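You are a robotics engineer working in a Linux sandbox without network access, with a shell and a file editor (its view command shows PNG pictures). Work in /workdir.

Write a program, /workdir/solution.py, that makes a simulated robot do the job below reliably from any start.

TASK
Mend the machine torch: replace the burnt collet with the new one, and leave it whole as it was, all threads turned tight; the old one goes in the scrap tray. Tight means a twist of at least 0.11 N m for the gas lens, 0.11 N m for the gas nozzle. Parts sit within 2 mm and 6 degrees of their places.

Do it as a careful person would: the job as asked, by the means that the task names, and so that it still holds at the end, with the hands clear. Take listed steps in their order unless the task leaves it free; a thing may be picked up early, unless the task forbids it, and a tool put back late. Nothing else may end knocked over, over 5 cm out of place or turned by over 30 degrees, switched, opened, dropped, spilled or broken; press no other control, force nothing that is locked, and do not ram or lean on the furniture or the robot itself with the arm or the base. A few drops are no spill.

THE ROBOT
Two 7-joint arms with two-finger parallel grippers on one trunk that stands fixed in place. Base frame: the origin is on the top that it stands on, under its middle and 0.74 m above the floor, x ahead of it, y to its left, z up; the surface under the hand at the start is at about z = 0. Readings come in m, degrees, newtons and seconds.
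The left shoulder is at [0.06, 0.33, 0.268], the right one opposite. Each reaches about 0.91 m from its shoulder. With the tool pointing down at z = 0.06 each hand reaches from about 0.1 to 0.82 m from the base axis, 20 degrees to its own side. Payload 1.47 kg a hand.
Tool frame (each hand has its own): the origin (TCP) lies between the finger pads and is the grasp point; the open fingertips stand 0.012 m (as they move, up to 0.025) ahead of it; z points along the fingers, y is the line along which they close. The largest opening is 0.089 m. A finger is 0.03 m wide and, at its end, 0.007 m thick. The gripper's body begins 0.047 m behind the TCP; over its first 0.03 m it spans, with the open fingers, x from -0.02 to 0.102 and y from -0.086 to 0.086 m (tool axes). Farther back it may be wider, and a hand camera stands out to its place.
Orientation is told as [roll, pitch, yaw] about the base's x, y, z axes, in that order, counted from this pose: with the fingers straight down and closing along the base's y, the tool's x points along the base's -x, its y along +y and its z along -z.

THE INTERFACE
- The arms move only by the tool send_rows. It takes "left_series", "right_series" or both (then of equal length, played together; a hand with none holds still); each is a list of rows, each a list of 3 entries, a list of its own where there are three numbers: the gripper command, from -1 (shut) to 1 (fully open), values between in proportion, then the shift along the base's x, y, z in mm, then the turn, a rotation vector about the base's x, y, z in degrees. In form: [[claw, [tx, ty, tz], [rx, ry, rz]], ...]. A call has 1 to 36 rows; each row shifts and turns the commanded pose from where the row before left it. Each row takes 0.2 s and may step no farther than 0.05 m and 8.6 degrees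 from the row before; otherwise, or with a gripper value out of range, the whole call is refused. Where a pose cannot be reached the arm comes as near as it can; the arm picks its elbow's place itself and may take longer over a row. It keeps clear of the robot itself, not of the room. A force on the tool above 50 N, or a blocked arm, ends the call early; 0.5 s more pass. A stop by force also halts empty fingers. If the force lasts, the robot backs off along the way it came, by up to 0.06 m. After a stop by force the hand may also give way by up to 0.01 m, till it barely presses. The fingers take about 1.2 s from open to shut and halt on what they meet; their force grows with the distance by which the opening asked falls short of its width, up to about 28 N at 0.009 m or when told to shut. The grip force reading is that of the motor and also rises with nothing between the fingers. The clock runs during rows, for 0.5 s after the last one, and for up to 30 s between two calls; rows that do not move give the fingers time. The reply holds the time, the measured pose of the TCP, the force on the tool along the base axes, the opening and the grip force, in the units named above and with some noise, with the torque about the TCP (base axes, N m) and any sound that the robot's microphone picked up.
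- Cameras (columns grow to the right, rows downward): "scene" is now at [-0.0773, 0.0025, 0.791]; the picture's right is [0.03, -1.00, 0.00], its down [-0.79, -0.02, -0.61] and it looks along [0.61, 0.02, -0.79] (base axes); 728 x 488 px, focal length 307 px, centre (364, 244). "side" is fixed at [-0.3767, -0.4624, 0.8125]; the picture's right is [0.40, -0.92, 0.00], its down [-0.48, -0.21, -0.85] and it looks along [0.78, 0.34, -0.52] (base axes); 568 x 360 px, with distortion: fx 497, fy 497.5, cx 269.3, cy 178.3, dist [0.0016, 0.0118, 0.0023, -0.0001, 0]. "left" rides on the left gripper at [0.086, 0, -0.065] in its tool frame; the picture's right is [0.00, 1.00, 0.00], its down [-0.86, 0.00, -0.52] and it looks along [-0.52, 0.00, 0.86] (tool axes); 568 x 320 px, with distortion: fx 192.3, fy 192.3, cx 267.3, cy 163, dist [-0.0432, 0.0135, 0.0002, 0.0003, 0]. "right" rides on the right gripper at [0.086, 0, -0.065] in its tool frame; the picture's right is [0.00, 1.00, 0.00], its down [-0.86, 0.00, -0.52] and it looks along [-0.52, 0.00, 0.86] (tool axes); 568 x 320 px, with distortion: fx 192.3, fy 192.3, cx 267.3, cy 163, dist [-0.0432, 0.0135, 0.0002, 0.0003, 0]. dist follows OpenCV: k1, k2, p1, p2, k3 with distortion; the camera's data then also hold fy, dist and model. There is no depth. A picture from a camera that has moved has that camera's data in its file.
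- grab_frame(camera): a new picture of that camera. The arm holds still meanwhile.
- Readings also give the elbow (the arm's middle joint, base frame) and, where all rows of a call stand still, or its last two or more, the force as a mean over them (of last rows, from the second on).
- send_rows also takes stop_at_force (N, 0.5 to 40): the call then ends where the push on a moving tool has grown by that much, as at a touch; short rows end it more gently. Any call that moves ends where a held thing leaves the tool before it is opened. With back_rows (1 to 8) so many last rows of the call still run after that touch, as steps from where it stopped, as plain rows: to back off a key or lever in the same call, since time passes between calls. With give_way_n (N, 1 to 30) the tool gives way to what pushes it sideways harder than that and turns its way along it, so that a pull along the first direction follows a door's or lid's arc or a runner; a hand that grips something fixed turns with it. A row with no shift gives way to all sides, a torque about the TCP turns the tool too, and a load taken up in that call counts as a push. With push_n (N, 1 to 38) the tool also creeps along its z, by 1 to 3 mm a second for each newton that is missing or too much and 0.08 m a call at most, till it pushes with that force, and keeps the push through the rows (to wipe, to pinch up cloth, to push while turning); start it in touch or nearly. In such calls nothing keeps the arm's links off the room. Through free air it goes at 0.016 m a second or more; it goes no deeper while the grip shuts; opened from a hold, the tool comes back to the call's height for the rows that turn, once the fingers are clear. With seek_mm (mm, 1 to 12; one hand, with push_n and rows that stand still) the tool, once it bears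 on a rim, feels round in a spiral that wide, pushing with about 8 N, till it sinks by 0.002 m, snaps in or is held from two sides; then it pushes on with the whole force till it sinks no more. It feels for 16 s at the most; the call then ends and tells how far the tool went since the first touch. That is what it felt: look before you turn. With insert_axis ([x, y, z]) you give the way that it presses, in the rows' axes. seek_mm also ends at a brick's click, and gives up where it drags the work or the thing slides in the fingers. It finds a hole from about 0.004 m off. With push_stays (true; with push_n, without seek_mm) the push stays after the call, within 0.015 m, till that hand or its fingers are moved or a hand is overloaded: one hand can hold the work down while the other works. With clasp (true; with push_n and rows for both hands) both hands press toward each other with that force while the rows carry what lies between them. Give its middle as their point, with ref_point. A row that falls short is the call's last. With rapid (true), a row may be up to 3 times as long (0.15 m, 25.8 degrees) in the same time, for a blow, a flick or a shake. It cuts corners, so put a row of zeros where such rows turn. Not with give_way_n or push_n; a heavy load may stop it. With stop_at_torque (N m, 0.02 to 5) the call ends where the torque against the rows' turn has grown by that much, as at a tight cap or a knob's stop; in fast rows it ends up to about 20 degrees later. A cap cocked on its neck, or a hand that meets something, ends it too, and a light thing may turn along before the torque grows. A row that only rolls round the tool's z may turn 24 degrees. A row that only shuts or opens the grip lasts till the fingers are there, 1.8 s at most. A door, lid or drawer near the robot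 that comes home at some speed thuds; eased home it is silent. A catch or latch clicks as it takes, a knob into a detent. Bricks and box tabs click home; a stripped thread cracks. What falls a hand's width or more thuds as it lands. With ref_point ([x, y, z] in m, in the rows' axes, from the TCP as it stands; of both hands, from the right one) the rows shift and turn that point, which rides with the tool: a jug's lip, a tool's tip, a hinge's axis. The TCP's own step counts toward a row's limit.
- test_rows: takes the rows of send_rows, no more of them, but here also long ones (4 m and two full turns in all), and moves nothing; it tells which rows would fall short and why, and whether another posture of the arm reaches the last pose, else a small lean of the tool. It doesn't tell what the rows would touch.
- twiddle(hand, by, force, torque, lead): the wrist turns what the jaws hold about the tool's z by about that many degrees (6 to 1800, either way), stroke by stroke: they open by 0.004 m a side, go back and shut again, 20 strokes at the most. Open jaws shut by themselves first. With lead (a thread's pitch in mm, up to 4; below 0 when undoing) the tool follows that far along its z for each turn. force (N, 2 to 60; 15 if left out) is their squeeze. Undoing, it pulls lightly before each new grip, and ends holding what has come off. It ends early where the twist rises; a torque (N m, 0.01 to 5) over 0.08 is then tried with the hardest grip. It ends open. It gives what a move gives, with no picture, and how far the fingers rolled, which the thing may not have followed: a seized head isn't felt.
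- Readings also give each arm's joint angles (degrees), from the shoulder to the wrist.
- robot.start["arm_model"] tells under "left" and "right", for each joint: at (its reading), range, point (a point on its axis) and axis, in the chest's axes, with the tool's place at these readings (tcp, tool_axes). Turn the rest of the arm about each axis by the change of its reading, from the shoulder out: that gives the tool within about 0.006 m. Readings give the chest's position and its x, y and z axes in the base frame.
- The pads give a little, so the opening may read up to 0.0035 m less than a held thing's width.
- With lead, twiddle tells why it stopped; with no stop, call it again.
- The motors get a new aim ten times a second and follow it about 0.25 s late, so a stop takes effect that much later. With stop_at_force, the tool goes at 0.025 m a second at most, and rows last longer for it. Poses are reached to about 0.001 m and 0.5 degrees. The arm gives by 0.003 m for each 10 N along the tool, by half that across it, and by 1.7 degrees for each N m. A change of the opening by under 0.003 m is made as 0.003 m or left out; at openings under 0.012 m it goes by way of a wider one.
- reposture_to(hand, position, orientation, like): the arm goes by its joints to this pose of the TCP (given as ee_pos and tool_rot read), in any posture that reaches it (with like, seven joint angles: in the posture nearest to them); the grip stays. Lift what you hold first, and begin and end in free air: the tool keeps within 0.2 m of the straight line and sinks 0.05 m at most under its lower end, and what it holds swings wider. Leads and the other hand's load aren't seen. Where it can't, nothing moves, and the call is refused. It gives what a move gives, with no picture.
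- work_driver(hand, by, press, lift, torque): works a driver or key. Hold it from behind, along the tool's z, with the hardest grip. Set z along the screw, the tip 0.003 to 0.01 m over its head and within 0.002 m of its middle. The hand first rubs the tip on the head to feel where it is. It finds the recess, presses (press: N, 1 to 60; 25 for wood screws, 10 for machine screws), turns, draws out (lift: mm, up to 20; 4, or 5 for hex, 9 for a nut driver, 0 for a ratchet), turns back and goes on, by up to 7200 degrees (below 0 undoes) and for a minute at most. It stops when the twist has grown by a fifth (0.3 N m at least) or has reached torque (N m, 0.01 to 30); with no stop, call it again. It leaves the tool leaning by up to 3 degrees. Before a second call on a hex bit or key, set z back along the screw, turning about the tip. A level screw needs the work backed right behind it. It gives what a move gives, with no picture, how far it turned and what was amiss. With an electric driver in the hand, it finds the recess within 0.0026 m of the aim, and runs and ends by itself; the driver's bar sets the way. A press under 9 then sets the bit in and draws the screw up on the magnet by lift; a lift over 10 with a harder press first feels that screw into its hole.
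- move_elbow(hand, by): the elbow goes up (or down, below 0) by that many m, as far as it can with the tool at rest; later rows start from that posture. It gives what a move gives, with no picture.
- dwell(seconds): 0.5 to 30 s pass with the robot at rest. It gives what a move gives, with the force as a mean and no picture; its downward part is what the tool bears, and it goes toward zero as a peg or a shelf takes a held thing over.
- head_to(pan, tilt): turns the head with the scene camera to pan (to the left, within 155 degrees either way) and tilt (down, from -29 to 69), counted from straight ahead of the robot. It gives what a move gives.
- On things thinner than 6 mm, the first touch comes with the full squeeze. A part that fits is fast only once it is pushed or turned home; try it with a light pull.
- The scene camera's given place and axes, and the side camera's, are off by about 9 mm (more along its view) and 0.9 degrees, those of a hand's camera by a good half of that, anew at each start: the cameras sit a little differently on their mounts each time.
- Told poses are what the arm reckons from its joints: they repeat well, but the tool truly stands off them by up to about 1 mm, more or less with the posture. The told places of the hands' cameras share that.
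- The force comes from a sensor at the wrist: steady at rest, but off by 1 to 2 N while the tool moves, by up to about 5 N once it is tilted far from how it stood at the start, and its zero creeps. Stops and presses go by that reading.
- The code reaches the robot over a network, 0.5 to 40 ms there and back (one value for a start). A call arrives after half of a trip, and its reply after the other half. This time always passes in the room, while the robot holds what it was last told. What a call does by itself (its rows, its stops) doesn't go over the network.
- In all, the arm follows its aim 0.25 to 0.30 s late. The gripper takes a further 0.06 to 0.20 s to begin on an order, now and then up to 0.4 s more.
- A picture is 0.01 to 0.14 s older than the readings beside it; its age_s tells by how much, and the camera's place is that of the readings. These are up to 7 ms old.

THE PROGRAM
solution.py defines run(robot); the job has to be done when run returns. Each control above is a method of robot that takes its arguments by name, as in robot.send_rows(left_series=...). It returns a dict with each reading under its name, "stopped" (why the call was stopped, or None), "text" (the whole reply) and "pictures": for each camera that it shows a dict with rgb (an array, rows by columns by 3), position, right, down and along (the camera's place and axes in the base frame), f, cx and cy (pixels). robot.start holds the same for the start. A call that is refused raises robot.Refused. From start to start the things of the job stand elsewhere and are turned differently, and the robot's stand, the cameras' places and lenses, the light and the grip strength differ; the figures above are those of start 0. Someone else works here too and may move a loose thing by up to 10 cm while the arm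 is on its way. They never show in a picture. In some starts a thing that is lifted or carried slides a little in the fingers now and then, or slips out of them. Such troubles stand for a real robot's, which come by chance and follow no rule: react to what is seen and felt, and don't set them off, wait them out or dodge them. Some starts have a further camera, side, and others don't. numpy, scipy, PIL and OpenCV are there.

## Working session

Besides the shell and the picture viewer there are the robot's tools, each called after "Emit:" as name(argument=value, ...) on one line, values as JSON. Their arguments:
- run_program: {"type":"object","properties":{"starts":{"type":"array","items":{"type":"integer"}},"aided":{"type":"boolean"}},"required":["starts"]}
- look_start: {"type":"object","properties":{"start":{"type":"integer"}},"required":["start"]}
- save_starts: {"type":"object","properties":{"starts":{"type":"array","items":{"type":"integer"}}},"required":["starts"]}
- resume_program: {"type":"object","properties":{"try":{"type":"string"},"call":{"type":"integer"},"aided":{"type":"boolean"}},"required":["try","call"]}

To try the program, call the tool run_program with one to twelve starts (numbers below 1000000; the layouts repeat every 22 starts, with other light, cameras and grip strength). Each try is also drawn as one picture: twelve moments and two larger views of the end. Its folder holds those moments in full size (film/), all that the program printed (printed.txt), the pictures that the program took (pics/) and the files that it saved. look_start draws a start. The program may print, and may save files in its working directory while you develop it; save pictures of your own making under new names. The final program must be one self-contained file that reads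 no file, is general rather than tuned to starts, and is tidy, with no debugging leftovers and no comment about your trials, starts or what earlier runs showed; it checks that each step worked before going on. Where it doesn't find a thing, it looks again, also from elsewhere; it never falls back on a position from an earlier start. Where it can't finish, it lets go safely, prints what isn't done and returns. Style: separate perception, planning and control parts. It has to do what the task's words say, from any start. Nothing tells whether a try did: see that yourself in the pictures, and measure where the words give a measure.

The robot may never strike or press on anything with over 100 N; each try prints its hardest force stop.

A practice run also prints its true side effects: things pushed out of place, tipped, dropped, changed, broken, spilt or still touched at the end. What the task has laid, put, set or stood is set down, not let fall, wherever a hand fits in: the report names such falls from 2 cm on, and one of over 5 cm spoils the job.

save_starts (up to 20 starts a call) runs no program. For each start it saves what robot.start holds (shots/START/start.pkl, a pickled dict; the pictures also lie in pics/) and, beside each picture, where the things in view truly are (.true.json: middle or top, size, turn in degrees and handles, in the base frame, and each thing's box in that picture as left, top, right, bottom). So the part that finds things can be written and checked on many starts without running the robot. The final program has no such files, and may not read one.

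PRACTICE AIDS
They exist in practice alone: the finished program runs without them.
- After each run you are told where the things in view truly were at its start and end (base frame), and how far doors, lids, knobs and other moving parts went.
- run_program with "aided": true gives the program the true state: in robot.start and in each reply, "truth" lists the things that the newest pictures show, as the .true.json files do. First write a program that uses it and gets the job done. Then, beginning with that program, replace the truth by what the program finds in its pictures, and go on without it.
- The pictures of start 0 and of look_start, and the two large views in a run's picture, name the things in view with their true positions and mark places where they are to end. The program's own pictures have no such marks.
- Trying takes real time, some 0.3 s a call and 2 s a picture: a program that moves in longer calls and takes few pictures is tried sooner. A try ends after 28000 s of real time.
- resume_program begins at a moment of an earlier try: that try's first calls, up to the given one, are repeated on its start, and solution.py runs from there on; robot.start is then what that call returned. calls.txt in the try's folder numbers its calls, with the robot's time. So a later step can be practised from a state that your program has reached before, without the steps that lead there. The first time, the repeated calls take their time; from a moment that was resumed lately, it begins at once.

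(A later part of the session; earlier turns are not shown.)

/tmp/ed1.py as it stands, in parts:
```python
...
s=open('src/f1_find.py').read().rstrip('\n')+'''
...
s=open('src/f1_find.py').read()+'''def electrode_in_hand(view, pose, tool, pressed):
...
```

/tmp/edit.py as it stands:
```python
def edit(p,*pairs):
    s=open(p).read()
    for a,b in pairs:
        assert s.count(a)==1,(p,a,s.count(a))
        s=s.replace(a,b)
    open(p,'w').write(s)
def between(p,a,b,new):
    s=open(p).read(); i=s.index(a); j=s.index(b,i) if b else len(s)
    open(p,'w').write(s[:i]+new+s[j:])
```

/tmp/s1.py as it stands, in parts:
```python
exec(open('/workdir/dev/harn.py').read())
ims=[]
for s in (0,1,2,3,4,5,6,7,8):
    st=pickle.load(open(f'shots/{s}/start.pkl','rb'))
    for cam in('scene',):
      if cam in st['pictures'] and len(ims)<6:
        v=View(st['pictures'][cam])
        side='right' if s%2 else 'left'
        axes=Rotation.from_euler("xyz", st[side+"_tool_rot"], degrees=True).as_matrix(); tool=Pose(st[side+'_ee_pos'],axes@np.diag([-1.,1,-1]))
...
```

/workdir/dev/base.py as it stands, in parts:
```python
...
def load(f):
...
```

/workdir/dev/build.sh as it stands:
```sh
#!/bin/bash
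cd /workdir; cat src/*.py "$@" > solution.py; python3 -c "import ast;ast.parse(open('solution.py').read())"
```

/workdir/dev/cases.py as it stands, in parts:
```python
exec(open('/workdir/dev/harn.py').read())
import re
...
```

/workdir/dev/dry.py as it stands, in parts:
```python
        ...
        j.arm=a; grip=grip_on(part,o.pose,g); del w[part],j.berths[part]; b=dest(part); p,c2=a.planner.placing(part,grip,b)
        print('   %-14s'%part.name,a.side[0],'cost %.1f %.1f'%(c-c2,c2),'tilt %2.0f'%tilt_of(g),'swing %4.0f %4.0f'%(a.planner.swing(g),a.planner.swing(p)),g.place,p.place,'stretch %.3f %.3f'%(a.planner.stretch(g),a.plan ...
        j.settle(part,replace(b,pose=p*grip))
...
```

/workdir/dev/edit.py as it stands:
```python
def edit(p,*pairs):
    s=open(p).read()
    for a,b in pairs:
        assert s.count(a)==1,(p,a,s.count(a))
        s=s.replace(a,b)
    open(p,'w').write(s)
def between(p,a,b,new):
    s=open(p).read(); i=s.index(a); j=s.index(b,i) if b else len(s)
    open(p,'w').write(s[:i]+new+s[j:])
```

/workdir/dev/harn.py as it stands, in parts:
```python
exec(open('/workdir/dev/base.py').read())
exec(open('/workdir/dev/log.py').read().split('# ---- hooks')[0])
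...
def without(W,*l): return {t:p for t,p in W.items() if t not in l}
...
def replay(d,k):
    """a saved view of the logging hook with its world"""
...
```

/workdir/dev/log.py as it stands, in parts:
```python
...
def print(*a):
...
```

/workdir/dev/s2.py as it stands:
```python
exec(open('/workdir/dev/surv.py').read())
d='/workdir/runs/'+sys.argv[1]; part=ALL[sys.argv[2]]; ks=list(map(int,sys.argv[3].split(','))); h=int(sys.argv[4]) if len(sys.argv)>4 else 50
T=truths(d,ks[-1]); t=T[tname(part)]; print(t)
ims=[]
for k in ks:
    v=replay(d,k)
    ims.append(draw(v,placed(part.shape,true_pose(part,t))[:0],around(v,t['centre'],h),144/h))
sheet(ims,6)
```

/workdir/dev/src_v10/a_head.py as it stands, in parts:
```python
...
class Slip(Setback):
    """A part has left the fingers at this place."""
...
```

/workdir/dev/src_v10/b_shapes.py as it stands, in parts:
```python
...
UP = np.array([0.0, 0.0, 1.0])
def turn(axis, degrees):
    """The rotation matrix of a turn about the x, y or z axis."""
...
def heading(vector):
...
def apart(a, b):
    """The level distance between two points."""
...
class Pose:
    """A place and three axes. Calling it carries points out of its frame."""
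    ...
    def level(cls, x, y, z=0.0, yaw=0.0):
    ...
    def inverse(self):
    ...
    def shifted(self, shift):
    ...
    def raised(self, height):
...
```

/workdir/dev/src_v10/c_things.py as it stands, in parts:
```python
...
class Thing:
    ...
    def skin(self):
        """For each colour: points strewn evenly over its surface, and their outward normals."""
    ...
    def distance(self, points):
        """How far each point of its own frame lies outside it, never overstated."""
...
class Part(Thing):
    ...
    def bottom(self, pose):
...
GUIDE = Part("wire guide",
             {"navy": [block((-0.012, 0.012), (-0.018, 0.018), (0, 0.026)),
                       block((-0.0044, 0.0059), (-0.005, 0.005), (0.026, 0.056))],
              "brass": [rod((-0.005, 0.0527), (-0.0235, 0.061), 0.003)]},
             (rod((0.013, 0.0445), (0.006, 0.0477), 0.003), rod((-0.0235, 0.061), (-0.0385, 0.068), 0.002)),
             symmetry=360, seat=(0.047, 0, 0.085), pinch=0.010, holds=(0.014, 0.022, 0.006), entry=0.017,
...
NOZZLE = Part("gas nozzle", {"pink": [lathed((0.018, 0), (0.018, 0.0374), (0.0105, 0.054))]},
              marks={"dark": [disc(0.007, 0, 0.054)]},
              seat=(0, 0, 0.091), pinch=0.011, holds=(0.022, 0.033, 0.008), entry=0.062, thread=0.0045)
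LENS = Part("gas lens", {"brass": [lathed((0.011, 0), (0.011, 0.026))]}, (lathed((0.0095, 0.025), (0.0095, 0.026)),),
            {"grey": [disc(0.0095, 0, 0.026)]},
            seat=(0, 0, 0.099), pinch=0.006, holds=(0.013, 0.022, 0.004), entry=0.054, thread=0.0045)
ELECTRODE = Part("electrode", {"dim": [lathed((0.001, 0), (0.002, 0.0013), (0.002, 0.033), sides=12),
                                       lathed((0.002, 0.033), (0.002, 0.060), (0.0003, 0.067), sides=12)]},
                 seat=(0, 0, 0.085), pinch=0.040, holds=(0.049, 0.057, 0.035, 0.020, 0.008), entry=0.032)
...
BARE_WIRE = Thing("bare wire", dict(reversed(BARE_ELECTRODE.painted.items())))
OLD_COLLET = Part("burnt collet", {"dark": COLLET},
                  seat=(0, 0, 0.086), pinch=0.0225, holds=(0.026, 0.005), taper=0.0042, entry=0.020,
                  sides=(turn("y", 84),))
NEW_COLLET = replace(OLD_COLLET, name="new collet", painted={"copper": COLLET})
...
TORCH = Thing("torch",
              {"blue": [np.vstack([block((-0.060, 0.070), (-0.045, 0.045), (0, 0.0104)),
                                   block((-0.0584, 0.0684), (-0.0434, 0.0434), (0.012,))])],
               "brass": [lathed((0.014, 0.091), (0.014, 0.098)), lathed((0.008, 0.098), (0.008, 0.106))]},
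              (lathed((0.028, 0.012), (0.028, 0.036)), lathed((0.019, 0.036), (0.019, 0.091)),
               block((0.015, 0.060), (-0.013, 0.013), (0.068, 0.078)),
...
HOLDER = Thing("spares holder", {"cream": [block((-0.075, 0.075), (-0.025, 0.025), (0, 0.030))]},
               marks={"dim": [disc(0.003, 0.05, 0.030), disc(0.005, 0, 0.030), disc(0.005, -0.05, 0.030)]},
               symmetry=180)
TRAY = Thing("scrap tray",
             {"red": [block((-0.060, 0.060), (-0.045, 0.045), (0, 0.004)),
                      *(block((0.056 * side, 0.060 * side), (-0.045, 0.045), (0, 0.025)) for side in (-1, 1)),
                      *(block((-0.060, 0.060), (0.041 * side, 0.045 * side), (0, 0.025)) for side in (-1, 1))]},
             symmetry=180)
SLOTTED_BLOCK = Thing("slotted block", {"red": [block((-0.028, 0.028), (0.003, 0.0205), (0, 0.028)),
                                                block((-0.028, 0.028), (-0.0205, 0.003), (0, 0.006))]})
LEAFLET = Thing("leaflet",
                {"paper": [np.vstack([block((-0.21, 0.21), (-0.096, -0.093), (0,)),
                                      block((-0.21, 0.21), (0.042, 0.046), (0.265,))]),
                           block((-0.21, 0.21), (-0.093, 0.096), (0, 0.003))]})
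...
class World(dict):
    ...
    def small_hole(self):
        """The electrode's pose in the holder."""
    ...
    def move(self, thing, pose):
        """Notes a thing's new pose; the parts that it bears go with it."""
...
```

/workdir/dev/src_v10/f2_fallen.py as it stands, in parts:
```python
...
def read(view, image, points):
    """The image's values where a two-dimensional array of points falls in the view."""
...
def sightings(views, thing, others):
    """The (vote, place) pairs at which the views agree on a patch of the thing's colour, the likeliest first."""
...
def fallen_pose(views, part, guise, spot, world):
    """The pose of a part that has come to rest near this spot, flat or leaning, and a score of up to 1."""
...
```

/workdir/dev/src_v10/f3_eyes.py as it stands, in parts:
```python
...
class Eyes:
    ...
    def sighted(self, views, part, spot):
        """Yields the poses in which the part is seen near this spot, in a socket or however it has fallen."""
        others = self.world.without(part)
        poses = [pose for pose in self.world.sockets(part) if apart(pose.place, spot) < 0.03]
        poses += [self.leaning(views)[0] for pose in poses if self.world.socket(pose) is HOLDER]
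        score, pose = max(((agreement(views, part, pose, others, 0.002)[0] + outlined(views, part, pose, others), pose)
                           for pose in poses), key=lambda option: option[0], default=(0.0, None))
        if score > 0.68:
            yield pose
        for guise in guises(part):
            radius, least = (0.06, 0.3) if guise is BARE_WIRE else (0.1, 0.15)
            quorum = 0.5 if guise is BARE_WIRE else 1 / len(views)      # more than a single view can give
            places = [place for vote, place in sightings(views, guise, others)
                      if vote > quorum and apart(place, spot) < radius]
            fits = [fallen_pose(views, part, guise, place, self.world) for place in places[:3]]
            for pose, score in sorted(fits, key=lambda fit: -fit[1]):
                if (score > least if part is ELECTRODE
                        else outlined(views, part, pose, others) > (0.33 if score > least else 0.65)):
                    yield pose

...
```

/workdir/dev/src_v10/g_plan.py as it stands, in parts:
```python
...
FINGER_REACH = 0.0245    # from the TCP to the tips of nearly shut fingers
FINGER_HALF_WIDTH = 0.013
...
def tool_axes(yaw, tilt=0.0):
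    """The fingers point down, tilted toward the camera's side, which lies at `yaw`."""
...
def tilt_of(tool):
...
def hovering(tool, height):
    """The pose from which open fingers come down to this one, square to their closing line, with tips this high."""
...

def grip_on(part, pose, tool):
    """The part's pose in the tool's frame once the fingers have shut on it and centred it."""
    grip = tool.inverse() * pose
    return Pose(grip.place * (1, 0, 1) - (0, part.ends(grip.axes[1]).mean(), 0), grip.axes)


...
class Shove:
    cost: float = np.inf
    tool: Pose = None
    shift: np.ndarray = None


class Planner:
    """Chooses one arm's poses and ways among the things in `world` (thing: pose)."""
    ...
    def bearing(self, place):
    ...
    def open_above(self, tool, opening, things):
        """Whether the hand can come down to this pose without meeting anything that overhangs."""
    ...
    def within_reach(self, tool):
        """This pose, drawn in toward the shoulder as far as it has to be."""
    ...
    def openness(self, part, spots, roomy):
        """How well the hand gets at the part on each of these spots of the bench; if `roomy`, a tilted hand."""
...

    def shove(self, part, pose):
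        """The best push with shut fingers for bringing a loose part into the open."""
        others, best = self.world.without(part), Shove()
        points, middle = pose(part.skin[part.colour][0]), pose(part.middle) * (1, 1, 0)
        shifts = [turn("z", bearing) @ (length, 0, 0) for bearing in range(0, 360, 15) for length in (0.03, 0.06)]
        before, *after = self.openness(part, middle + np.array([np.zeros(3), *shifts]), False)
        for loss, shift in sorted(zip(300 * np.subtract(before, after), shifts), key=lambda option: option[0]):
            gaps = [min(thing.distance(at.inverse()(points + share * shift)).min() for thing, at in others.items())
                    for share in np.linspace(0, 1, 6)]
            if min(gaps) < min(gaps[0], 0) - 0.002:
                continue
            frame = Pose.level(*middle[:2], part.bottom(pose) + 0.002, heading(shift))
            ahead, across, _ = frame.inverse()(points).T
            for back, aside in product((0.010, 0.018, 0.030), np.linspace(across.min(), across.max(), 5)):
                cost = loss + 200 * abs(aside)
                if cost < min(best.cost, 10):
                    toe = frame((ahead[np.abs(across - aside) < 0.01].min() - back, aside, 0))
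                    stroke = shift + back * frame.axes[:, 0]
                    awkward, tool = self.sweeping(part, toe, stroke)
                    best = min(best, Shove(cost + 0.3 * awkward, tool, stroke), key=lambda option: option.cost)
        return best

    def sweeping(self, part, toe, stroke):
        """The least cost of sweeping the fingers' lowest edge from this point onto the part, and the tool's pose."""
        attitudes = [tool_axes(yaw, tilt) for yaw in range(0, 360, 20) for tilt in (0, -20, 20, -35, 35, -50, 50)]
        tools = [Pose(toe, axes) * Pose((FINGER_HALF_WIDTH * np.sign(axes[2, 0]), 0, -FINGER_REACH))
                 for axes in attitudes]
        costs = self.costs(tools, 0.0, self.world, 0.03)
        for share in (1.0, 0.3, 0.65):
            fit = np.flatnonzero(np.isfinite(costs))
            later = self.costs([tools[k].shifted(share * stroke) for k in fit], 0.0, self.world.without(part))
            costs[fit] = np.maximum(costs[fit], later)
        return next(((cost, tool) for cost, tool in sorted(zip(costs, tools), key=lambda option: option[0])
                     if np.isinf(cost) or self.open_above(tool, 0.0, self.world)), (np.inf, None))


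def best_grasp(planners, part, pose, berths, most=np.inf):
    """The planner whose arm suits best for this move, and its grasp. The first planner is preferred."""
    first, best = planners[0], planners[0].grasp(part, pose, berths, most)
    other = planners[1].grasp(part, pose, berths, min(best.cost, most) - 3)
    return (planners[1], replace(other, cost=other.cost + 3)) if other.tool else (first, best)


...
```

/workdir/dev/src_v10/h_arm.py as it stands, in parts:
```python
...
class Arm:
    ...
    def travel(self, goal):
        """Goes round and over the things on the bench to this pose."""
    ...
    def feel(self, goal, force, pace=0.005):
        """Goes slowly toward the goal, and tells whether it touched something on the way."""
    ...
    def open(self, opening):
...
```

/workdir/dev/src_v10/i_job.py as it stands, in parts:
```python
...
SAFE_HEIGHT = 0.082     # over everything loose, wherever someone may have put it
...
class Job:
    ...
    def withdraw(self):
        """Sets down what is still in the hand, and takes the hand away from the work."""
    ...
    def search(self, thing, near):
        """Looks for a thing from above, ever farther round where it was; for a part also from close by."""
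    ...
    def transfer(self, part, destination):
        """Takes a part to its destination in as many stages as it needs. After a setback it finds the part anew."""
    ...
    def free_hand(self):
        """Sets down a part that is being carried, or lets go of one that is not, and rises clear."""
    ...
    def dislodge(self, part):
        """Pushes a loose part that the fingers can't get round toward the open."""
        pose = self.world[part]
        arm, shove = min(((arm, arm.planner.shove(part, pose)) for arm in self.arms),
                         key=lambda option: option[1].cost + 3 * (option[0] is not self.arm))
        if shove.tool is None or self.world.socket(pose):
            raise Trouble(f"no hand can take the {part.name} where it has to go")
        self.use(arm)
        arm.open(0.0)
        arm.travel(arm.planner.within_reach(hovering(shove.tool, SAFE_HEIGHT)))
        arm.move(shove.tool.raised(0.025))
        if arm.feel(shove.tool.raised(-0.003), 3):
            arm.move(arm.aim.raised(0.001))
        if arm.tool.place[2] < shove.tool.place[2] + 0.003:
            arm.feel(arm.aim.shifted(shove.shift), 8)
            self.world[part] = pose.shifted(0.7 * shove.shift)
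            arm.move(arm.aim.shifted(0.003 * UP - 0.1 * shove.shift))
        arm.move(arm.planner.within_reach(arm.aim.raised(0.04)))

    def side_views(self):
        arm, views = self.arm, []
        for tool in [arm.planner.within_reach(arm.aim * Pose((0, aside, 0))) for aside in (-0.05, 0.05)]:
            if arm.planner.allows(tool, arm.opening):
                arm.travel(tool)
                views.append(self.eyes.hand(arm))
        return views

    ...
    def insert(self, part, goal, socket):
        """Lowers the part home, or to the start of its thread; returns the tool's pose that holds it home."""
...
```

```bash
cd /workdir && export OMP_NUM_THREADS=1; grep -nE "^   v[0-9]+|find_part|SHOVE" runs/046_start30268/log.txt | awk '/SHOVE/{n++} n>=6' | sed -E 's/^[0-9]+: *//; s/ at \[.*//; s/ (right|left) look_at//' | tr '\n' ' ' | cut -c1-1500
```

```text
SHOVE electrode [ 0.5639 -0.0275  0.014 ] v083 v084 v085 v086 v087 v088 * find_part False electrode v089 v090 v091 * find_part False electrode v092 v093 v094 * find_part False electrode v095 v096 v097 * find_part False electrode v098 v099 v100 * find_part False electrode v101 v102 v103 v104 v105 v106 * find_part False electrode v107 v108 v109 * find_part False electrode v110 v111 v112 * find_part True electrode SHOVE electrode [ 0.5656 -0.0253  0.014 ] v113 v114 v115 v116 v117 v118 * find_part False electrode v119 v120 v121 * find_part False electrode v122 v123 v124 * find_part False electrode v125 v126 v127 * find_part False electrode v128 v129 v130 * find_part False electrode v131 v132 v133 v134 v135 v136 * find_part False electrode v137 v138 v139 * find_part False electrode v140 v141 v142 * find_part False electrode v143 v144 v145 * find_part False electrode v146 v147 v148 v149 v150 v151 * find_part False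 electrode v152 v153 * find_part False electrode v154 v155 v156 * find_part False electrode v157 v158 v159 v160 v161 v162 * find_part False electrode v163 v164 v165 * find_part False electrode v166 v167 v168 v169 v170 v171 * find_part False electrode v172 v173 v174 v175 v176 v177 * find_part False electrode v178 v179 v180 * find_part False electrode v181 v182 v183 * find_part False electrode v184 v185 v186 v187 v188 v189 * find_part False electrode v190 v191 v192 * find_part False electrode v193 v194 v195 v196 v197 * find_part False electrode v198 v199 v200 v201 v202 * fin
```

```bash
cd /workdir && export OMP_NUM_THREADS=1; python dev/s2.py 046_start30268 "electrode" 113,114,115,116,117,118,119,120,121,122,123,124,125,126,127,128,129,130 48; cp /tmp/m.png /tmp/m1.png; python dev/s1.py 046_start30268 electrode 113,114,115;  python dev/s1.py 046_start30268 electrode 116,117,118
```

```text
{'name': 'pointed tungsten electrode', 'centre': [0.569, -0.022, 0.014], 'size': [0.004, 0.004, 0.067], 'yaw': -16.0, 'tilt': 90, 'foot_top_z': [0.012, 0.016]}
[0.569, -0.022, 0.014] -16.0 90
[(0.36, [0.575, 0.003, 0.014])]
 fit [0.576  0.0066 0.014 ] 90 0.19 outl 0.0
[(0.94, [0.424, -0.187, 0.013]), (0.7, [0.472, -0.161, 0.079]), (0.66, [-0.151, 0.133, 0.021]), (0.66, [-0.384, 0.163, 0.007])]
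 fit [ 0.4243 -0.1745  0.    ] 0 -0.81 outl 0.0
[0.569, -0.022, 0.014] -16.0 90
[(0.62, [0.577, 0.005, 0.014]), (0.03, [0.931, 0.118, 0.029]), (0.02, [0.887, 0.115, 0.046])]
 fit [0.5771 0.0073 0.014 ] 90 0.46 outl 0.32
[(0.65, [0.57, -0.048, 0.031]), (0.65, [0.577, 0.002, 0.015]), (0.65, [0.392, -0.184, 0.017]), (0.61, [0.13, 0.28, 0.019])]
 fit [ 0.5715 -0.0093  0.014 ] 90 0.21 outl 0.0
```

View /tmp/m1.png

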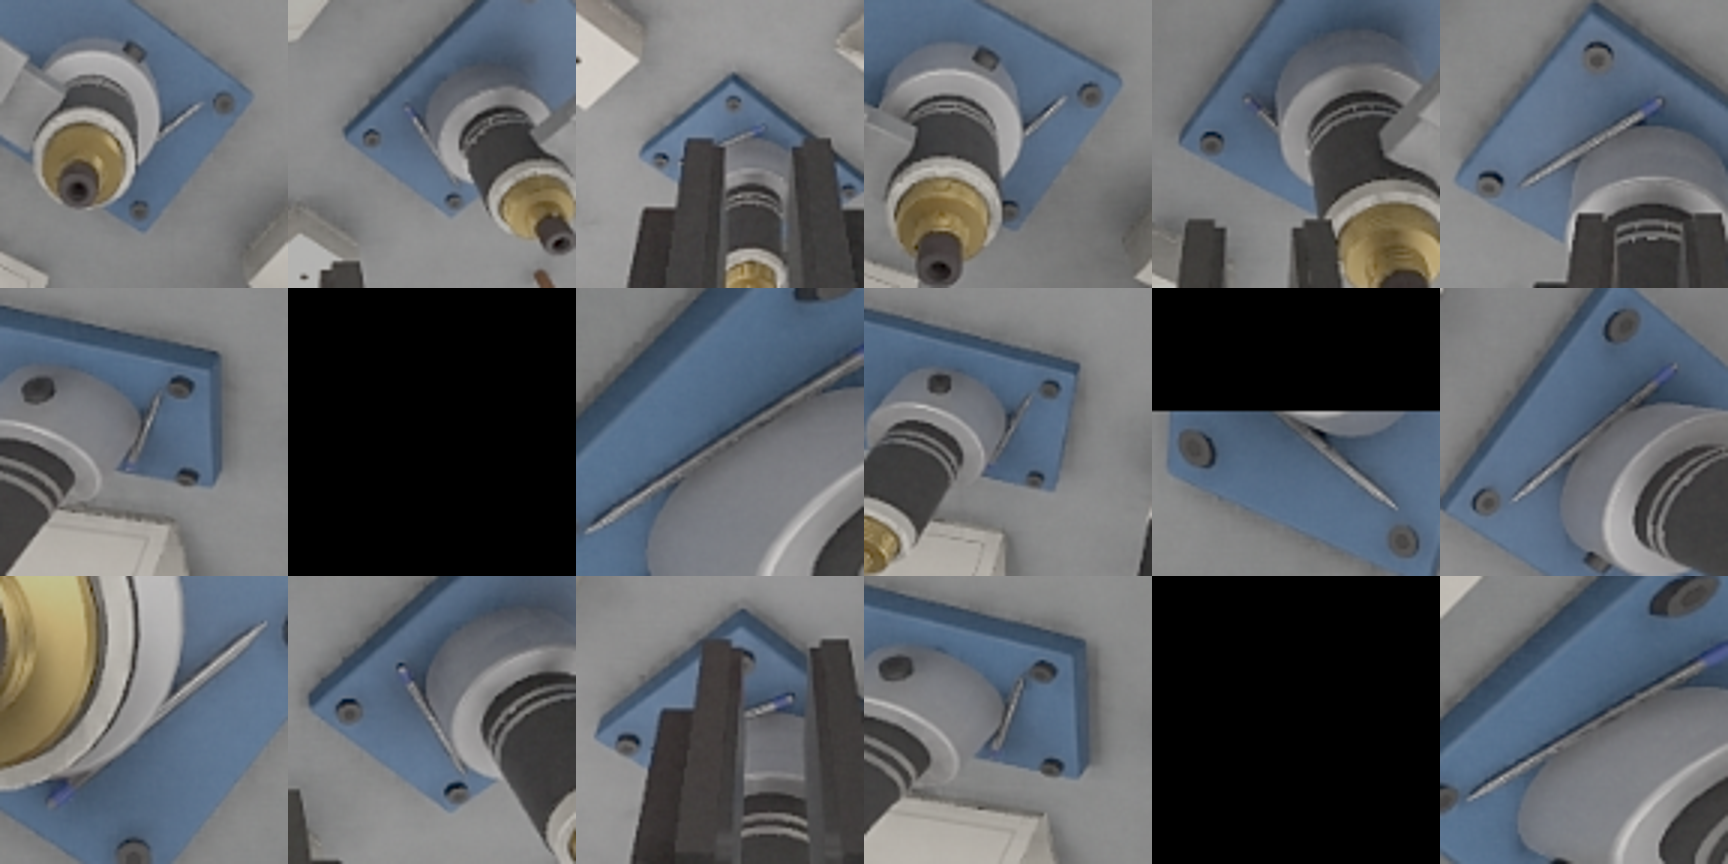

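```bash
cd /workdir && export OMP_NUM_THREADS=1; python - <<'E'
import sys; sys.path.insert(0,'/workdir/dev')
from edit import edit, between
import glob
f3=glob.glob('/workdir/src/f3_eyes*')[0]; g=glob.glob('/workdir/src/g_plan*')[0]; j=glob.glob('/workdir/src/i_job*')[0]
between(f3,"            quorum = 0.5 if guise","                if (score > least if part is ELECTRODE",
"""            quorum = 0.5 if guise is BARE_WIRE else 1 / len(views)      # more than a single view can give
            seen = [(vote, place) for vote, place in sightings(views, guise, others)
                    if vote > quorum and apart(place, spot) < radius]
            fits = [(vote > 0.5, *fallen_pose(views, part, guise, place, self.world)) for vote, place in seen[:3]]
            for _, pose, score in sorted(fits, key=lambda fit: (-fit[0], -fit[2])):
""")
edit(g,("""    shift: np.ndarray = None
""","""    shift: np.ndarray = None
    press: float = 0.0      # how much lower than at their first touch the fingers go along
"""))
between(g,"    def shove(self, part, pose):","def best_grasp(",
'''    def shove(self, part, pose):
        """The best stroke with shut fingers for bringing a loose part into the open."""
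        best, middle = Shove(), pose(part.middle) * (1, 1, 0)
        shifts = [turn("z", bearing) @ (length, 0, 0) for bearing in range(0, 360, 15) for length in (0.025, 0.05)]
        before, *after = self.openness(part, middle + np.array([np.zeros(3), *shifts]), False)
        losses = [300 * (before - gain) + self.drag(part, pose, shift) for gain, shift in zip(after, shifts)]
        for loss, shift in sorted(zip(losses, shifts), key=lambda option: option[0]):
            for penalty, toe, stroke, press in toeholds(part, pose, shift):
                if loss + penalty < min(best.cost, 15):
                    awkward, tool = self.sweeping(part, toe, stroke, pose.axes[:, 2] if press > 0 else None)
                    cost = loss + penalty + 0.3 * awkward
                    if cost < best.cost:
                        cost += 5 * sum(np.linalg.norm(tool.place - other.place) < 0.01 for other in self.failed)
                        best = min(best, Shove(cost, tool, stroke, press), key=lambda option: option.cost)
        return best

    def drag(self, part, pose, shift):
        """The cost of what is in the way of a part that slides by this shift; infinite if it is more than a bump."""
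        points = pose(part.skin[part.colour][0]) + np.outer(np.linspace(0, 1, 12), shift)[:, None]
        gaps = np.min([thing.distance(at.inverse()(points.reshape(-1, 3)))
                       for thing, at in self.world.without(part).items()], axis=0).reshape(12, -1)
        sunk = np.count_nonzero(gaps < -0.0005, axis=1)
        return np.inf if gaps.min() < min(gaps[0].min(), 0) - 0.002 else min(sunk.max() - sunk[0], 12)

    def sweeping(self, part, toe, stroke, across):
        """The least cost of sweeping the fingers' lowest edge from this point on, and the tool's pose.

        If a direction is given, the edge has to lie `across` it.
        """
        attitudes = [tool_axes(yaw, tilt) for yaw in range(0, 360, 20) for tilt in (0, -20, 20, -35, 35, -50, 50)]
        tools = [Pose(toe, axes) * Pose((FINGER_HALF_WIDTH * np.sign(axes[2, 0]), 0, -FINGER_REACH))
                 for axes in attitudes if across is None or abs(axes[:, 1] @ across) < 0.75]
        others = self.world.without(part)
        things = self.world if across is None else others
        costs = self.costs(tools, 0.0, things, 0.03)
        for share in (1.0, 0.4, 0.7, 0.2, 0.55, 0.85):
            fit = np.flatnonzero(np.isfinite(costs))
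            costs[fit] = np.maximum(costs[fit], self.costs([tools[k].shifted(share * stroke) for k in fit], 0.0, others))
        return next(((cost, tool) for cost, tool in sorted(zip(costs, tools), key=lambda option: option[0])
                     if np.isinf(cost) or self.open_above(tool, 0.0, things)), (np.inf, None))


''')
edit(g,('''def grip_on(part, pose, tool):''','''def toeholds(part, pose, shift):
    """Yields (penalty, start, stroke, press) for each way in which fingertips may slide a loose part by this shift.

    They push it from behind. The electrode is too low for that among the screws, so they draw it along from above.
    """
    frame = Pose.level(*pose(part.middle)[:2], part.bottom(pose) + 0.002, heading(shift))
    if part is ELECTRODE:
        for toe in pose([(0, 0, along) for along in (0.005, 0.018, 0.032, 0.046, 0.057)]) + 0.004 * UP:
            yield 200 * abs(frame.inverse()(toe)[1]), toe, shift, 0.0012
        return
    ahead, across, _ = frame.inverse()(pose(part.skin[part.colour][0])).T
    for back, aside in product((0.010, 0.018, 0.030), np.linspace(across.min(), across.max(), 5)):
        toe = frame((ahead[np.abs(across - aside) < 0.01].min() - back, aside, 0))
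        yield 200 * abs(aside), toe, shift + back * frame.axes[:, 0], -0.001


def grip_on(part, pose, tool):'''))
between(j,"        arm.open(0.0)\n        arm.travel(arm.planner.within_reach(hovering(shove.tool","    def side_views",
'''        arm.planner.failed.append(shove.tool)
        arm.open(0.0)
        arm.travel(arm.planner.within_reach(hovering(shove.tool, SAFE_HEIGHT)))
        arm.move(shove.tool.raised(0.025))
        if arm.feel(shove.tool.raised(-0.004), 3):
            arm.move(arm.aim.raised(-shove.press))
        if arm.tool.place[2] < shove.tool.place[2] + 0.003:
            arm.feel(arm.aim.shifted(shove.shift), 8)
            self.world[part] = pose.shifted((arm.tool.place - shove.tool.place) * (0.6, 0.6, 0))
            arm.move(arm.aim.shifted(0.004 * UP - 0.1 * shove.shift * (shove.press < 0)))
        arm.move(arm.planner.within_reach(arm.aim.raised(0.04)))

''')
E
cat > dev/p6.py <<'E'
exec(open('/workdir/dev/harn.py').read())
d='/workdir/runs/046_start30268'
SH={'left':np.array([0.06,0.33,0.268]),'right':np.array([0.06,-0.33,0.268])}
v=replay(d,83); W=v.world
P=[Planner(s,SH,W) for s in ('right','left')]
for x,y,yaw in ((0.5499,-0.0221,-52.5),(0.5648,-0.0045,-81.3),(0.5675,-0.0032,-88.2),(0.5582,0.0018,-84),(0.5647,0.0052,-91.2),(0.5693,0.0072,-96.6),(0.5771,0.0073,-106)):
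    pose=W[ELECTRODE]=Pose((x,y,0.014),turn('z',yaw)@turn('y',90))
    for p in P:
        t=time.time(); s=p.shove(ELECTRODE,pose)
        if s.tool is None: print(p.side,'none',round(time.time()-t,1)); continue
        toe=s.tool((FINGER_HALF_WIDTH*-np.sign(s.tool.axes[2,0]),0,FINGER_REACH))
        after=pose.shifted(s.shift); W[ELECTRODE]=after
        g=best_grasp(P,ELECTRODE,after,[W.small_hole()])[1]; W[ELECTRODE]=pose
        print(p.side,yaw,'cost %.1f'%s.cost,'along %.3f'%pose.inverse()(toe)[2],'dir',round(heading(s.shift)),round(np.linalg.norm(s.shift),3),'tilt',round(tilt_of(s.tool)),'yaw',round(s.tool.yaw),'then grasp %.0f'%g.cost,round(time.time()-t,1))
E
python dev/p6.py
```

```text
right -52.5 cost -2.6 along 0.018 dir 150 0.05 tilt 35 yaw -60 then grasp 67 1.4
left none 1.5
right -81.3 cost -2.3 along 0.057 dir -90 0.05 tilt 35 yaw 120 then grasp 36 1.2
left none 1.9
right -88.2 cost -2.9 along 0.057 dir -90 0.05 tilt 35 yaw 120 then grasp 36 0.9
left -88.2 cost 7.5 along 0.057 dir -165 0.05 tilt 50 yaw 60 then grasp 42 1.6
right -84 cost -2.0 along 0.057 dir -90 0.05 tilt 35 yaw -40 then grasp 36 1.3
left -84 cost -0.5 along 0.018 dir 150 0.05 tilt 35 yaw -120 then grasp 44 1.2
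right -91.2 cost -1.9 along 0.057 dir -90 0.05 tilt 35 yaw 120 then grasp 36 0.9
left -91.2 cost 5.9 along 0.005 dir -105 0.025 tilt 50 yaw 60 then grasp 41 1.4
right -96.6 cost -0.7 along 0.057 dir -90 0.05 tilt 35 yaw 100 then grasp 37 1.3
left -96.6 cost 2.2 along 0.005 dir 90 0.05 tilt 50 yaw 40 then grasp inf 1.5
right -106 cost -1.3 along 0.057 dir -105 0.05 tilt 35 yaw 100 then grasp inf 1.1
left none 2.3
```

```bash
cd /workdir && ls dev; cat dev/log.py; grep -n "485\.\|484\.\|483\.\|482\." runs/046_start30268/calls.txt; grep -n -B6 -m1 "SHOVE" runs/046_start30268/log.txt | cut -c1-150
```

```text
aided.py
base.py
build.sh
c1.py
c2.py
cam.py
cases.pkl
cases.py
drop.py
drop2.py
dry.py
e1.py
e10.py
e11.py
e12.py
e13.py
e14.py
e15.py
e2.py
e3.py
e4.py
e5.py
e6.py
e7.py
e8.py
e9.py
ecases.pkl
edit.py
episodes.py
ev.sh
eviews.pkl
fallen_worlds.pkl
fallen_worlds_old.pkl
groups.pkl
harn.py
hook_break.py
kin.py
l1.py
l2.py
l3.py
l4.py
l5.py
l6.py
lib.py
log.py
map.py
mont.py
new_fit.py
noleaf.py
p1.py
p2.py
p3.py
p4.py
p5.py
p6.py
perched.pkl
q1.py
q2.py
random_falls.pkl
s1.py
s2.py
sheet.py
show.sh
src_v1
src_v10
src_v2
src_v3
src_v4
src_v5
src_v6
src_v7
src_v8
src_v9
starts2.txt
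surv.py
t3.py
t4.py
t5.py
t6.py
tq.py
truths.py
tw.py
zoo.py


# ---- development only: logging
import pickle, time, traceback
np.set_printoptions(precision=4,suppress=True,linewidth=200)
NAMES={ELECTRODE:'pointed tungsten electrode'}
def tname(t): return NAMES.get(t,t.name)
def true_pose(thing,t):
    c=np.array(t['centre']); z=t['foot_top_z'][0]
    if thing is GUIDE: return Pose.level(c[0],c[1],z,t['yaw'])*Pose((0.013,0,0))
    if t['tilt']>20: return Pose(c,turn('z',t['yaw'])@turn('y',t['tilt']))
    return Pose.level(c[0],c[1],z,t['yaw'])
# ---- hooks
import builtins
def print(*a):
    with open('log.txt','a') as f: builtins.print(*a,file=f)
    if not str(a[0]).startswith((' ','Done')): builtins.print(*a)
DEV=dict(n=0,seen={},truth={},job=None)
def _mid(thing,pose):
    c=np.vstack(thing.shape); return pose((c.min(0)+c.max(0))/2)
def _off(thing,pose):
    t=DEV['seen'].get(tname(thing))
    lean=np.round(np.degrees(np.arccos(np.clip(pose.axes[2,2],-1,1))),1)
    s=f'{thing.name} at {pose.place} yaw {pose.yaw:.1f} lean {lean}'
    if thing is TORCH:
        t=DEV['seen'].get('insulator ring')
        return s+(f' ERR {np.round(1000*(pose.place-t["centre"])[:2],1)}' if t else '')
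    return s+(f' ERR {np.round(1000*(_mid(thing,pose)-t["centre"]),1)} tyaw {t["yaw"]} ttilt {t["tilt"]}' if t else '')
_init=Job.__init__
def init(self,robot):
    _init(self,robot); DEV['job']=self
    grab=robot.grab_frame
    class R:
        def __getattr__(s,k): return getattr(robot,k)
        def grab_frame(s,camera):
            r=grab(camera=camera); DEV['n']+=1; job=DEV['job']
            DEV['seen']={t['name']:t for t in r.get('truth',[]) if 'centre' in t}
            arm=next((a for a in job.arms if a.side==camera),None)
            for n,t in DEV['seen'].items():
                o=DEV['truth'].get(n)
                if o and n not in DEV.get('touched',()) and np.abs(np.subtract(o['centre'],t['centre'])).max()>0.003: print('   MOVED',n,o['centre'],t['centre'],t['yaw'],t['tilt'])
            DEV['truth'].update(DEV['seen']); DEV['touched']={tname(a.load) for a in job.arms if a.load}
            extra=dict(world={t.name:(p.place,p.axes) for t,p in job.world.items()},mounts=dict(job.eyes.mounts))
            if arm: extra.update(tool=(arm.tool.place,arm.tool.axes),opening=arm.opening,load=arm.load and arm.load.name,grip=arm.load and (arm.grip.place,arm.grip.axes))
            q=dict(r); q['pictures']={k:dict(v,rgb=cv2.imencode('.png',np.asarray(v['rgb']))[1]) for k,v in r['pictures'].items()}
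            tag=traceback.extract_stack()[-4].name
            pickle.dump(dict(q,**extra,tag=tag),open('v%03d.pkl'%DEV['n'],'wb')); print('   v%03d'%DEV['n'],camera,tag)
            return r
    self.eyes.robot=R()
Job.__init__=init
def _wrap(name,which):
    f=getattr(Eyes,name)
    def g(self,*a,**k):
        t0=time.process_time(); r=f(self,*a,**k); th=which(a)
        if name=='check_grip': d=_off(a[0].load,a[0].tool*a[0].grip)
        else: d=_off(th,self.world[th]) if th in self.world else th.name
        print('   *',name,r,d,'cpu %.1f'%(time.process_time()-t0)); return r
    setattr(Eyes,name,g)
for _n,_w in dict(find_torch=lambda a:TORCH,calibrate=lambda a:TORCH,find_loose=lambda a:a[1],find_part=lambda a:a[1],refine=lambda a:a[1],measure_lean=lambda a:ELECTRODE,check_grip=lambda a:None).items(): _wrap(_n,_w)
_misses=Eyes.misses
def misses(self,view,thing,held=None):
    r=_misses(self,view,thing,held)
    if r: print('   * MISSES',_off(thing,self.world[thing]))
    return r
Eyes.misses=misses
_send=Arm.send
def send(self,moves,**o):
    try: return _send(self,moves,**o)
    finally:
        if self.load: DEV.setdefault('touched',set()).add(tname(self.load))
        l=self.readings;h=self.side; st=traceback.extract_stack()
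        extra=' | '.join(x for x in l['text'].split('\n') if not x.startswith(('clock','left_','right_','chest','head','left joints','right joints')))
        print('     ',h[0],'/'.join(f.name for f in st[-4:-1]),len(moves),'t',l['clock'],'p',l[h+'_ee_pos'],'e',np.round(1000*(self.tool.place-self.aim.place),1),'r',l[h+'_tool_rot'],'F',l[h+'_force'],'Tz',l[h+'_wrist_torque'][2],'w',l[h+'_width'],'j',[int(a) for a in l[h+'_joint angles']],extra[:400])
Arm.send=send
_fk=Eyes.follow_knocks
def follow_knocks(self,views,lost,spot):
    t0=time.process_time(); before=dict(self.world); _fk(self,views,lost,spot)
    for th in (TRAY,HOLDER,SLOTTED_BLOCK,LEAFLET):
        if th in before and self.world[th] is not before[th]: print('   * KNOCK',_off(th,before[th]),'->',_off(th,self.world[th]))
Eyes.follow_knocks=follow_knocks
243:243 485.1 s send_rows
244:244 485.2 s test_rows
626:626 1484.7 s send_rows
627:627 1484.8 s grab_frame
628:628 1484.8 s test_rows
222-   v038 right look_at
223-      r travel/go/follow 17 t 449.8 p [0.6175, -0.0161, 0.2275] e [ 0.5 -0.5 -0.2] r [0.0, 0.2, -150.0] F [-0.1, 0.0, -0.1] Tz 0.02 w 0.0121 j [3,
224-   v039 right look_at
225-      r travel/go/follow 17 t 453.9 p [0.59, -0.0099, 0.2275] e [ 0.3 -0.6 -0.2] r [0.2, 0.0, -54.8] F [0.2, 0.2, 0.1] Tz 0.02 w 0.0121 j [-6, 43,
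226-   v040 right look_at
227-   * find_part True electrode at [ 0.5499 -0.0221  0.014 ] yaw -52.5 lean 90.0 ERR [ 1.3 -0.9  0. ] tyaw 39.0 ttilt 90 cpu 9.2
228:SHOVE electrode [ 0.5708 -0.0473  0.014 ]
```

```bash
cd /workdir && export OMP_NUM_THREADS=1; cat > dev/mkres.py <<'E'
# mkres.py RUN k part side rounds seed [x y z yaw] -> dev/res.py : resume hook that recovers a part and drops it again
exec(open('/workdir/dev/base.py').read())
import sys
run,k,name,side,rounds,seed=sys.argv[1:7]
r=pickle.load(open(f'/workdir/runs/{run}/v{int(k):03d}.pkl','rb')); s=pickle.load(open('/workdir/shots/0/start.pkl','rb'))
W={n:(np.round(p[0],5).tolist(),p[1].tolist()) for n,p in r['world'].items()}; M={n:np.asarray(m).tolist() for n,m in r['mounts'].items()}
open('/workdir/dev/res.py','w').write(f'''
# ---- development only: resume
_W={W!r}
_M={M!r}
_MODEL={json.loads(json.dumps(s["arm_model"]))!r}
_dis=Job.dislodge
def dislodge(self,part):
    print('SHOVE',part.name,self.world[part](part.middle)); return _dis(self,part)
Job.dislodge=dislodge
def run(robot):
    robot.start.setdefault('arm_model',_MODEL)
    job=Job(robot); ALL={{t.name:t for t in (HOLDER,TRAY,SLOTTED_BLOCK,LEAFLET,NEW_COLLET,OLD_COLLET,ELECTRODE,LENS,NOZZLE,GUIDE,TORCH)}}
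    job.world.update({{ALL[n]:Pose(np.array(p[0]),np.array(p[1])) for n,p in _W.items()}}); job.eyes.mounts.update({{n:np.array(m) for n,m in _M.items()}})
    job.arm=job.main=next(a for a in job.arms if a.side=={side!r}); part=ALL[{name!r}]; rng=np.random.default_rng({seed})
    pick=Job.pick; state=dict(first=True,drop=False)
    def pick2(self,p,d):
        if state.pop('first',False): raise Slip(p,self.arm.tool.place)
        pick(self,p,d)
        if state['drop']:
            state['drop']=False; arm=self.arm
            spot=self.world[TORCH](turn('z',rng.uniform(40,320))@(rng.uniform(0.03,0.055),0,0))
            arm.travel(arm.planner.within_reach(Pose(spot+rng.uniform(0.17,0.2)*UP,tool_axes(arm.planner.bearing(spot)+np.clip(arm.swing,-100,100))))); arm.load=None
            print('DROP',p.name,(arm.tool*arm.grip).place,'at',arm.readings['clock'])
            arm.open(arm.opening+0.012); arm.open(0.0); raise Slip(p,arm.tool.place)
    Job.pick=pick2
    try:
        for n in range({rounds}):
            if n==0 and part not in job.world:
                state['first']=False; job.free_hand(); job.search(part,job.arm.tool.place)
            job.transfer(part,job.parking); print('OK',n,'at',job.arm.readings['clock']); state['drop']=True
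    except (Trouble,Setback) as t: print('Stopped',t)
    job.withdraw()
''')
E
ls shots | head -3; python dev/mkres.py 046_start30268 40 electrode right 7 1 && dev/build.sh dev/log.py dev/res.py; sed -n 236,243p runs/046_start30268/calls.txt
```

```text
0
1
10
236 445.8 s grab_frame
237 445.9 s test_rows
238 449.8 s send_rows
239 449.9 s grab_frame
240 449.9 s test_rows
241 453.9 s send_rows
242 453.9 s grab_frame
243 485.1 s send_rows
```

Emit:
resume_program(try="046_start30268", call=242, aided=true)

```text
start 30268: the program crashed; ended at 487 s after 19 calls; force stops 0; side effects: none; picture: runs/047_start30268/film.png
truly, at the start (base frame, m): insulator ring middle [0.6, -0.025, 0.088], turned 0.0 degrees; new collet middle [0.542, -0.162, 0.016], turned 90.0 degrees; wire guide middle [0.634, -0.025, 0.12], turned 0.0 degrees; gas nozzle middle [0.6, -0.025, 0.118], turned 0.0 degrees; scrap top [0.39, 0.1, 0.004], turned 0.0 degrees; scrap tray middle [0.39, 0.1, 0.013], turned 0.0 degrees; spares holder middle [0.41, -0.02, 0.015], turned 0.0 degrees; slotted block middle [0.4, -0.175, 0.014], turned 9.0 degrees
truly, at the end (base frame, m): insulator ring middle [0.6, -0.025, 0.088], turned 0.0 degrees; new collet middle [0.542, -0.162, 0.016], turned 90.0 degrees; pointed tungsten electrode middle [0.57, -0.047, 0.014], turned 39.0 degrees; wire guide middle [0.679, -0.199, 0.035], turned 90.0 degrees; gas lens middle [0.203, 0.102, 0.013], turned 51.0 degrees; gas nozzle middle [0.2, -0.038, 0.027], turned 53.0 degrees; burnt collet middle [0.6, -0.025, 0.102], turned -5.0 degrees; scrap top [0.39, 0.1, 0.004], turned 0.0 degrees; spares holder middle [0.41, -0.02, 0.015], turned 0.0 degrees; leaflet middle [0.77, 0.186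, 0.133], turned 4.0 degrees; scrap tray middle [0.39, 0.1, 0.013], turned 0.0 degrees; slotted block middle [0.4, -0.175, 0.014], turned 9.0 degrees
Traceback (most recent call last):
  File "solution.py", line 2340, in run
    state['first']=False; job.free_hand(); job.search(part,job.arm.tool.place)
                                           ~~~~~~~~~~^^^^^^^^^^^^^^^^^^^^^^^^^
  File "solution.py", line 1950, in search
    if self.inspect(spot, thing):
       ~~~~~~~~~~~~^^^^^^^^^^^^^
  File "solution.py", line 1960, in inspect
    return self.eyes.find_part(views, part, spot, lambda pose: self.tries_at(part, pose) < 4)
           ~~~~~~~~~~~~~~~~~~~^^^^^^^^^^^^^^^^^^^^^^^^^^^^^^^^^^^^^^^^^^^^^^^^^^^^^^^^^^^^^^^
  File "solution.py", line 2285, in g
    t0=time.process_time(); r=f(self,*a,**k); th=which(a)
                              ~^^^^^^^^^^^^^
  File "solution.py", line 1121, in find_part
    for pose in filter(plausible, self.sighted(views, part, spot)):
                ~~~~~~^^^^^^^^^^^^^^^^^^^^^^^^^^^^^^^^^^^^^^^^^^^^
  File "solution.py", line 1114, in sighted
    for _, pose, score in sorted(fits, key=lambda fit: (-fit[0], -fit[2])):
                          ~~~~~~^^^^^^^^^^^^^^^^^^^^^^^^^^^^^^^^^^^^^^^^^^
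  File "solution.py", line 1114, in <lambda>
    for _, pose, score in sorted(fits, key=lambda fit: (-fit[0], -fit[2])):
                                                        ^^^^^^^
TypeError: The numpy boolean negative, the `-` operator, is not supported, use the `~` operator or the logical_not function instead.
```

```bash
cd /workdir && sed -i 's/key=lambda fit: (-fit\[0\], -fit\[2\])):/key=lambda fit: (fit[0], fit[2]), reverse=True):/' src/f3_eyes.py && grep -n "reverse=True" src/f3_eyes.py && dev/build.sh dev/log.py dev/res.py
```

```text
98:            for _, pose, score in sorted(fits, key=lambda fit: (fit[0], fit[2]), reverse=True):
```

Emit:
resume_program(try="046_start30268", call=242, aided=true)

```text
start 30268: the program ran to its end; ended at 2016 s after 717 calls; force stops 0; side effects: none; picture: runs/048_start30268/film.png
truly, at the start (base frame, m): insulator ring middle [0.6, -0.025, 0.088], turned 0.0 degrees; new collet middle [0.542, -0.162, 0.016], turned 90.0 degrees; wire guide middle [0.634, -0.025, 0.12], turned 0.0 degrees; gas nozzle middle [0.6, -0.025, 0.118], turned 0.0 degrees; scrap top [0.39, 0.1, 0.004], turned 0.0 degrees; scrap tray middle [0.39, 0.1, 0.013], turned 0.0 degrees; spares holder middle [0.41, -0.02, 0.015], turned 0.0 degrees; slotted block middle [0.4, -0.175, 0.014], turned 9.0 degrees
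truly, at the end (base frame, m): insulator ring middle [0.6, -0.025, 0.088], turned 0.0 degrees; new collet middle [0.542, -0.162, 0.016], turned 90.0 degrees; wire guide middle [0.679, -0.199, 0.035], turned 90.0 degrees; gas lens middle [0.203, 0.102, 0.013], turned 51.0 degrees; gas nozzle middle [0.2, -0.038, 0.027], turned 53.0 degrees; scrap top [0.39, 0.1, 0.004], turned 0.0 degrees
SHOVE electrode [ 0.5714 -0.0474  0.014 ]
Trying again, since the electrode had to be pushed into the open.
SHOVE electrode [ 0.5707 -0.0475  0.014 ]
Trying again, since the electrode had to be pushed into the open.
Trying again, since the arm has fallen short.
Trying again, since the arm has fallen short.
Trying again, since the arm has fallen short.
SHOVE electrode [ 0.5467 -0.0399  0.014 ]
Trying again, since the electrode had to be pushed into the open.
Trying again, since the electrode has not gone home.
OK 0 at 1077.0
DROP electrode [ 0.546  -0.0278  0.1097] at 1100.3
Trying again, since the electrode has left the fingers.
OK 1 at 1183.6
DROP electrode [ 0.6221 -0.0562  0.118 ] at 1206.0
Trying again, since the electrode has left the fingers.
SHOVE electrode [ 0.6992 -0.0405  0.0075]
Trying again, since the electrode had to be pushed into the open.
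SHOVE electrode [ 0.6994 -0.0488  0.0071]
Trying again, since the electrode had to be pushed into the open.
Trying again, since the fingers have missed the electrode.
OK 2 at 1588.3
DROP electrode [ 0.601  -0.0656  0.1228] at 1613.5
Trying again, since the electrode has left the fingers.
Trying again, since the electrode has left the fingers.
SHOVE electrode [ 0.5826 -0.0658  0.014 ]
Trying again, since the electrode had to be pushed into the open.
OK 3 at 1916.6
DROP electrode [0.6344 0.0115 0.121 ] at 1941.0
Trying again, since the electrode has left the fingers.
SHOVE electrode [0.6053 0.0076 0.014 ]
Stopped no hand can take the electrode where it has to go
```

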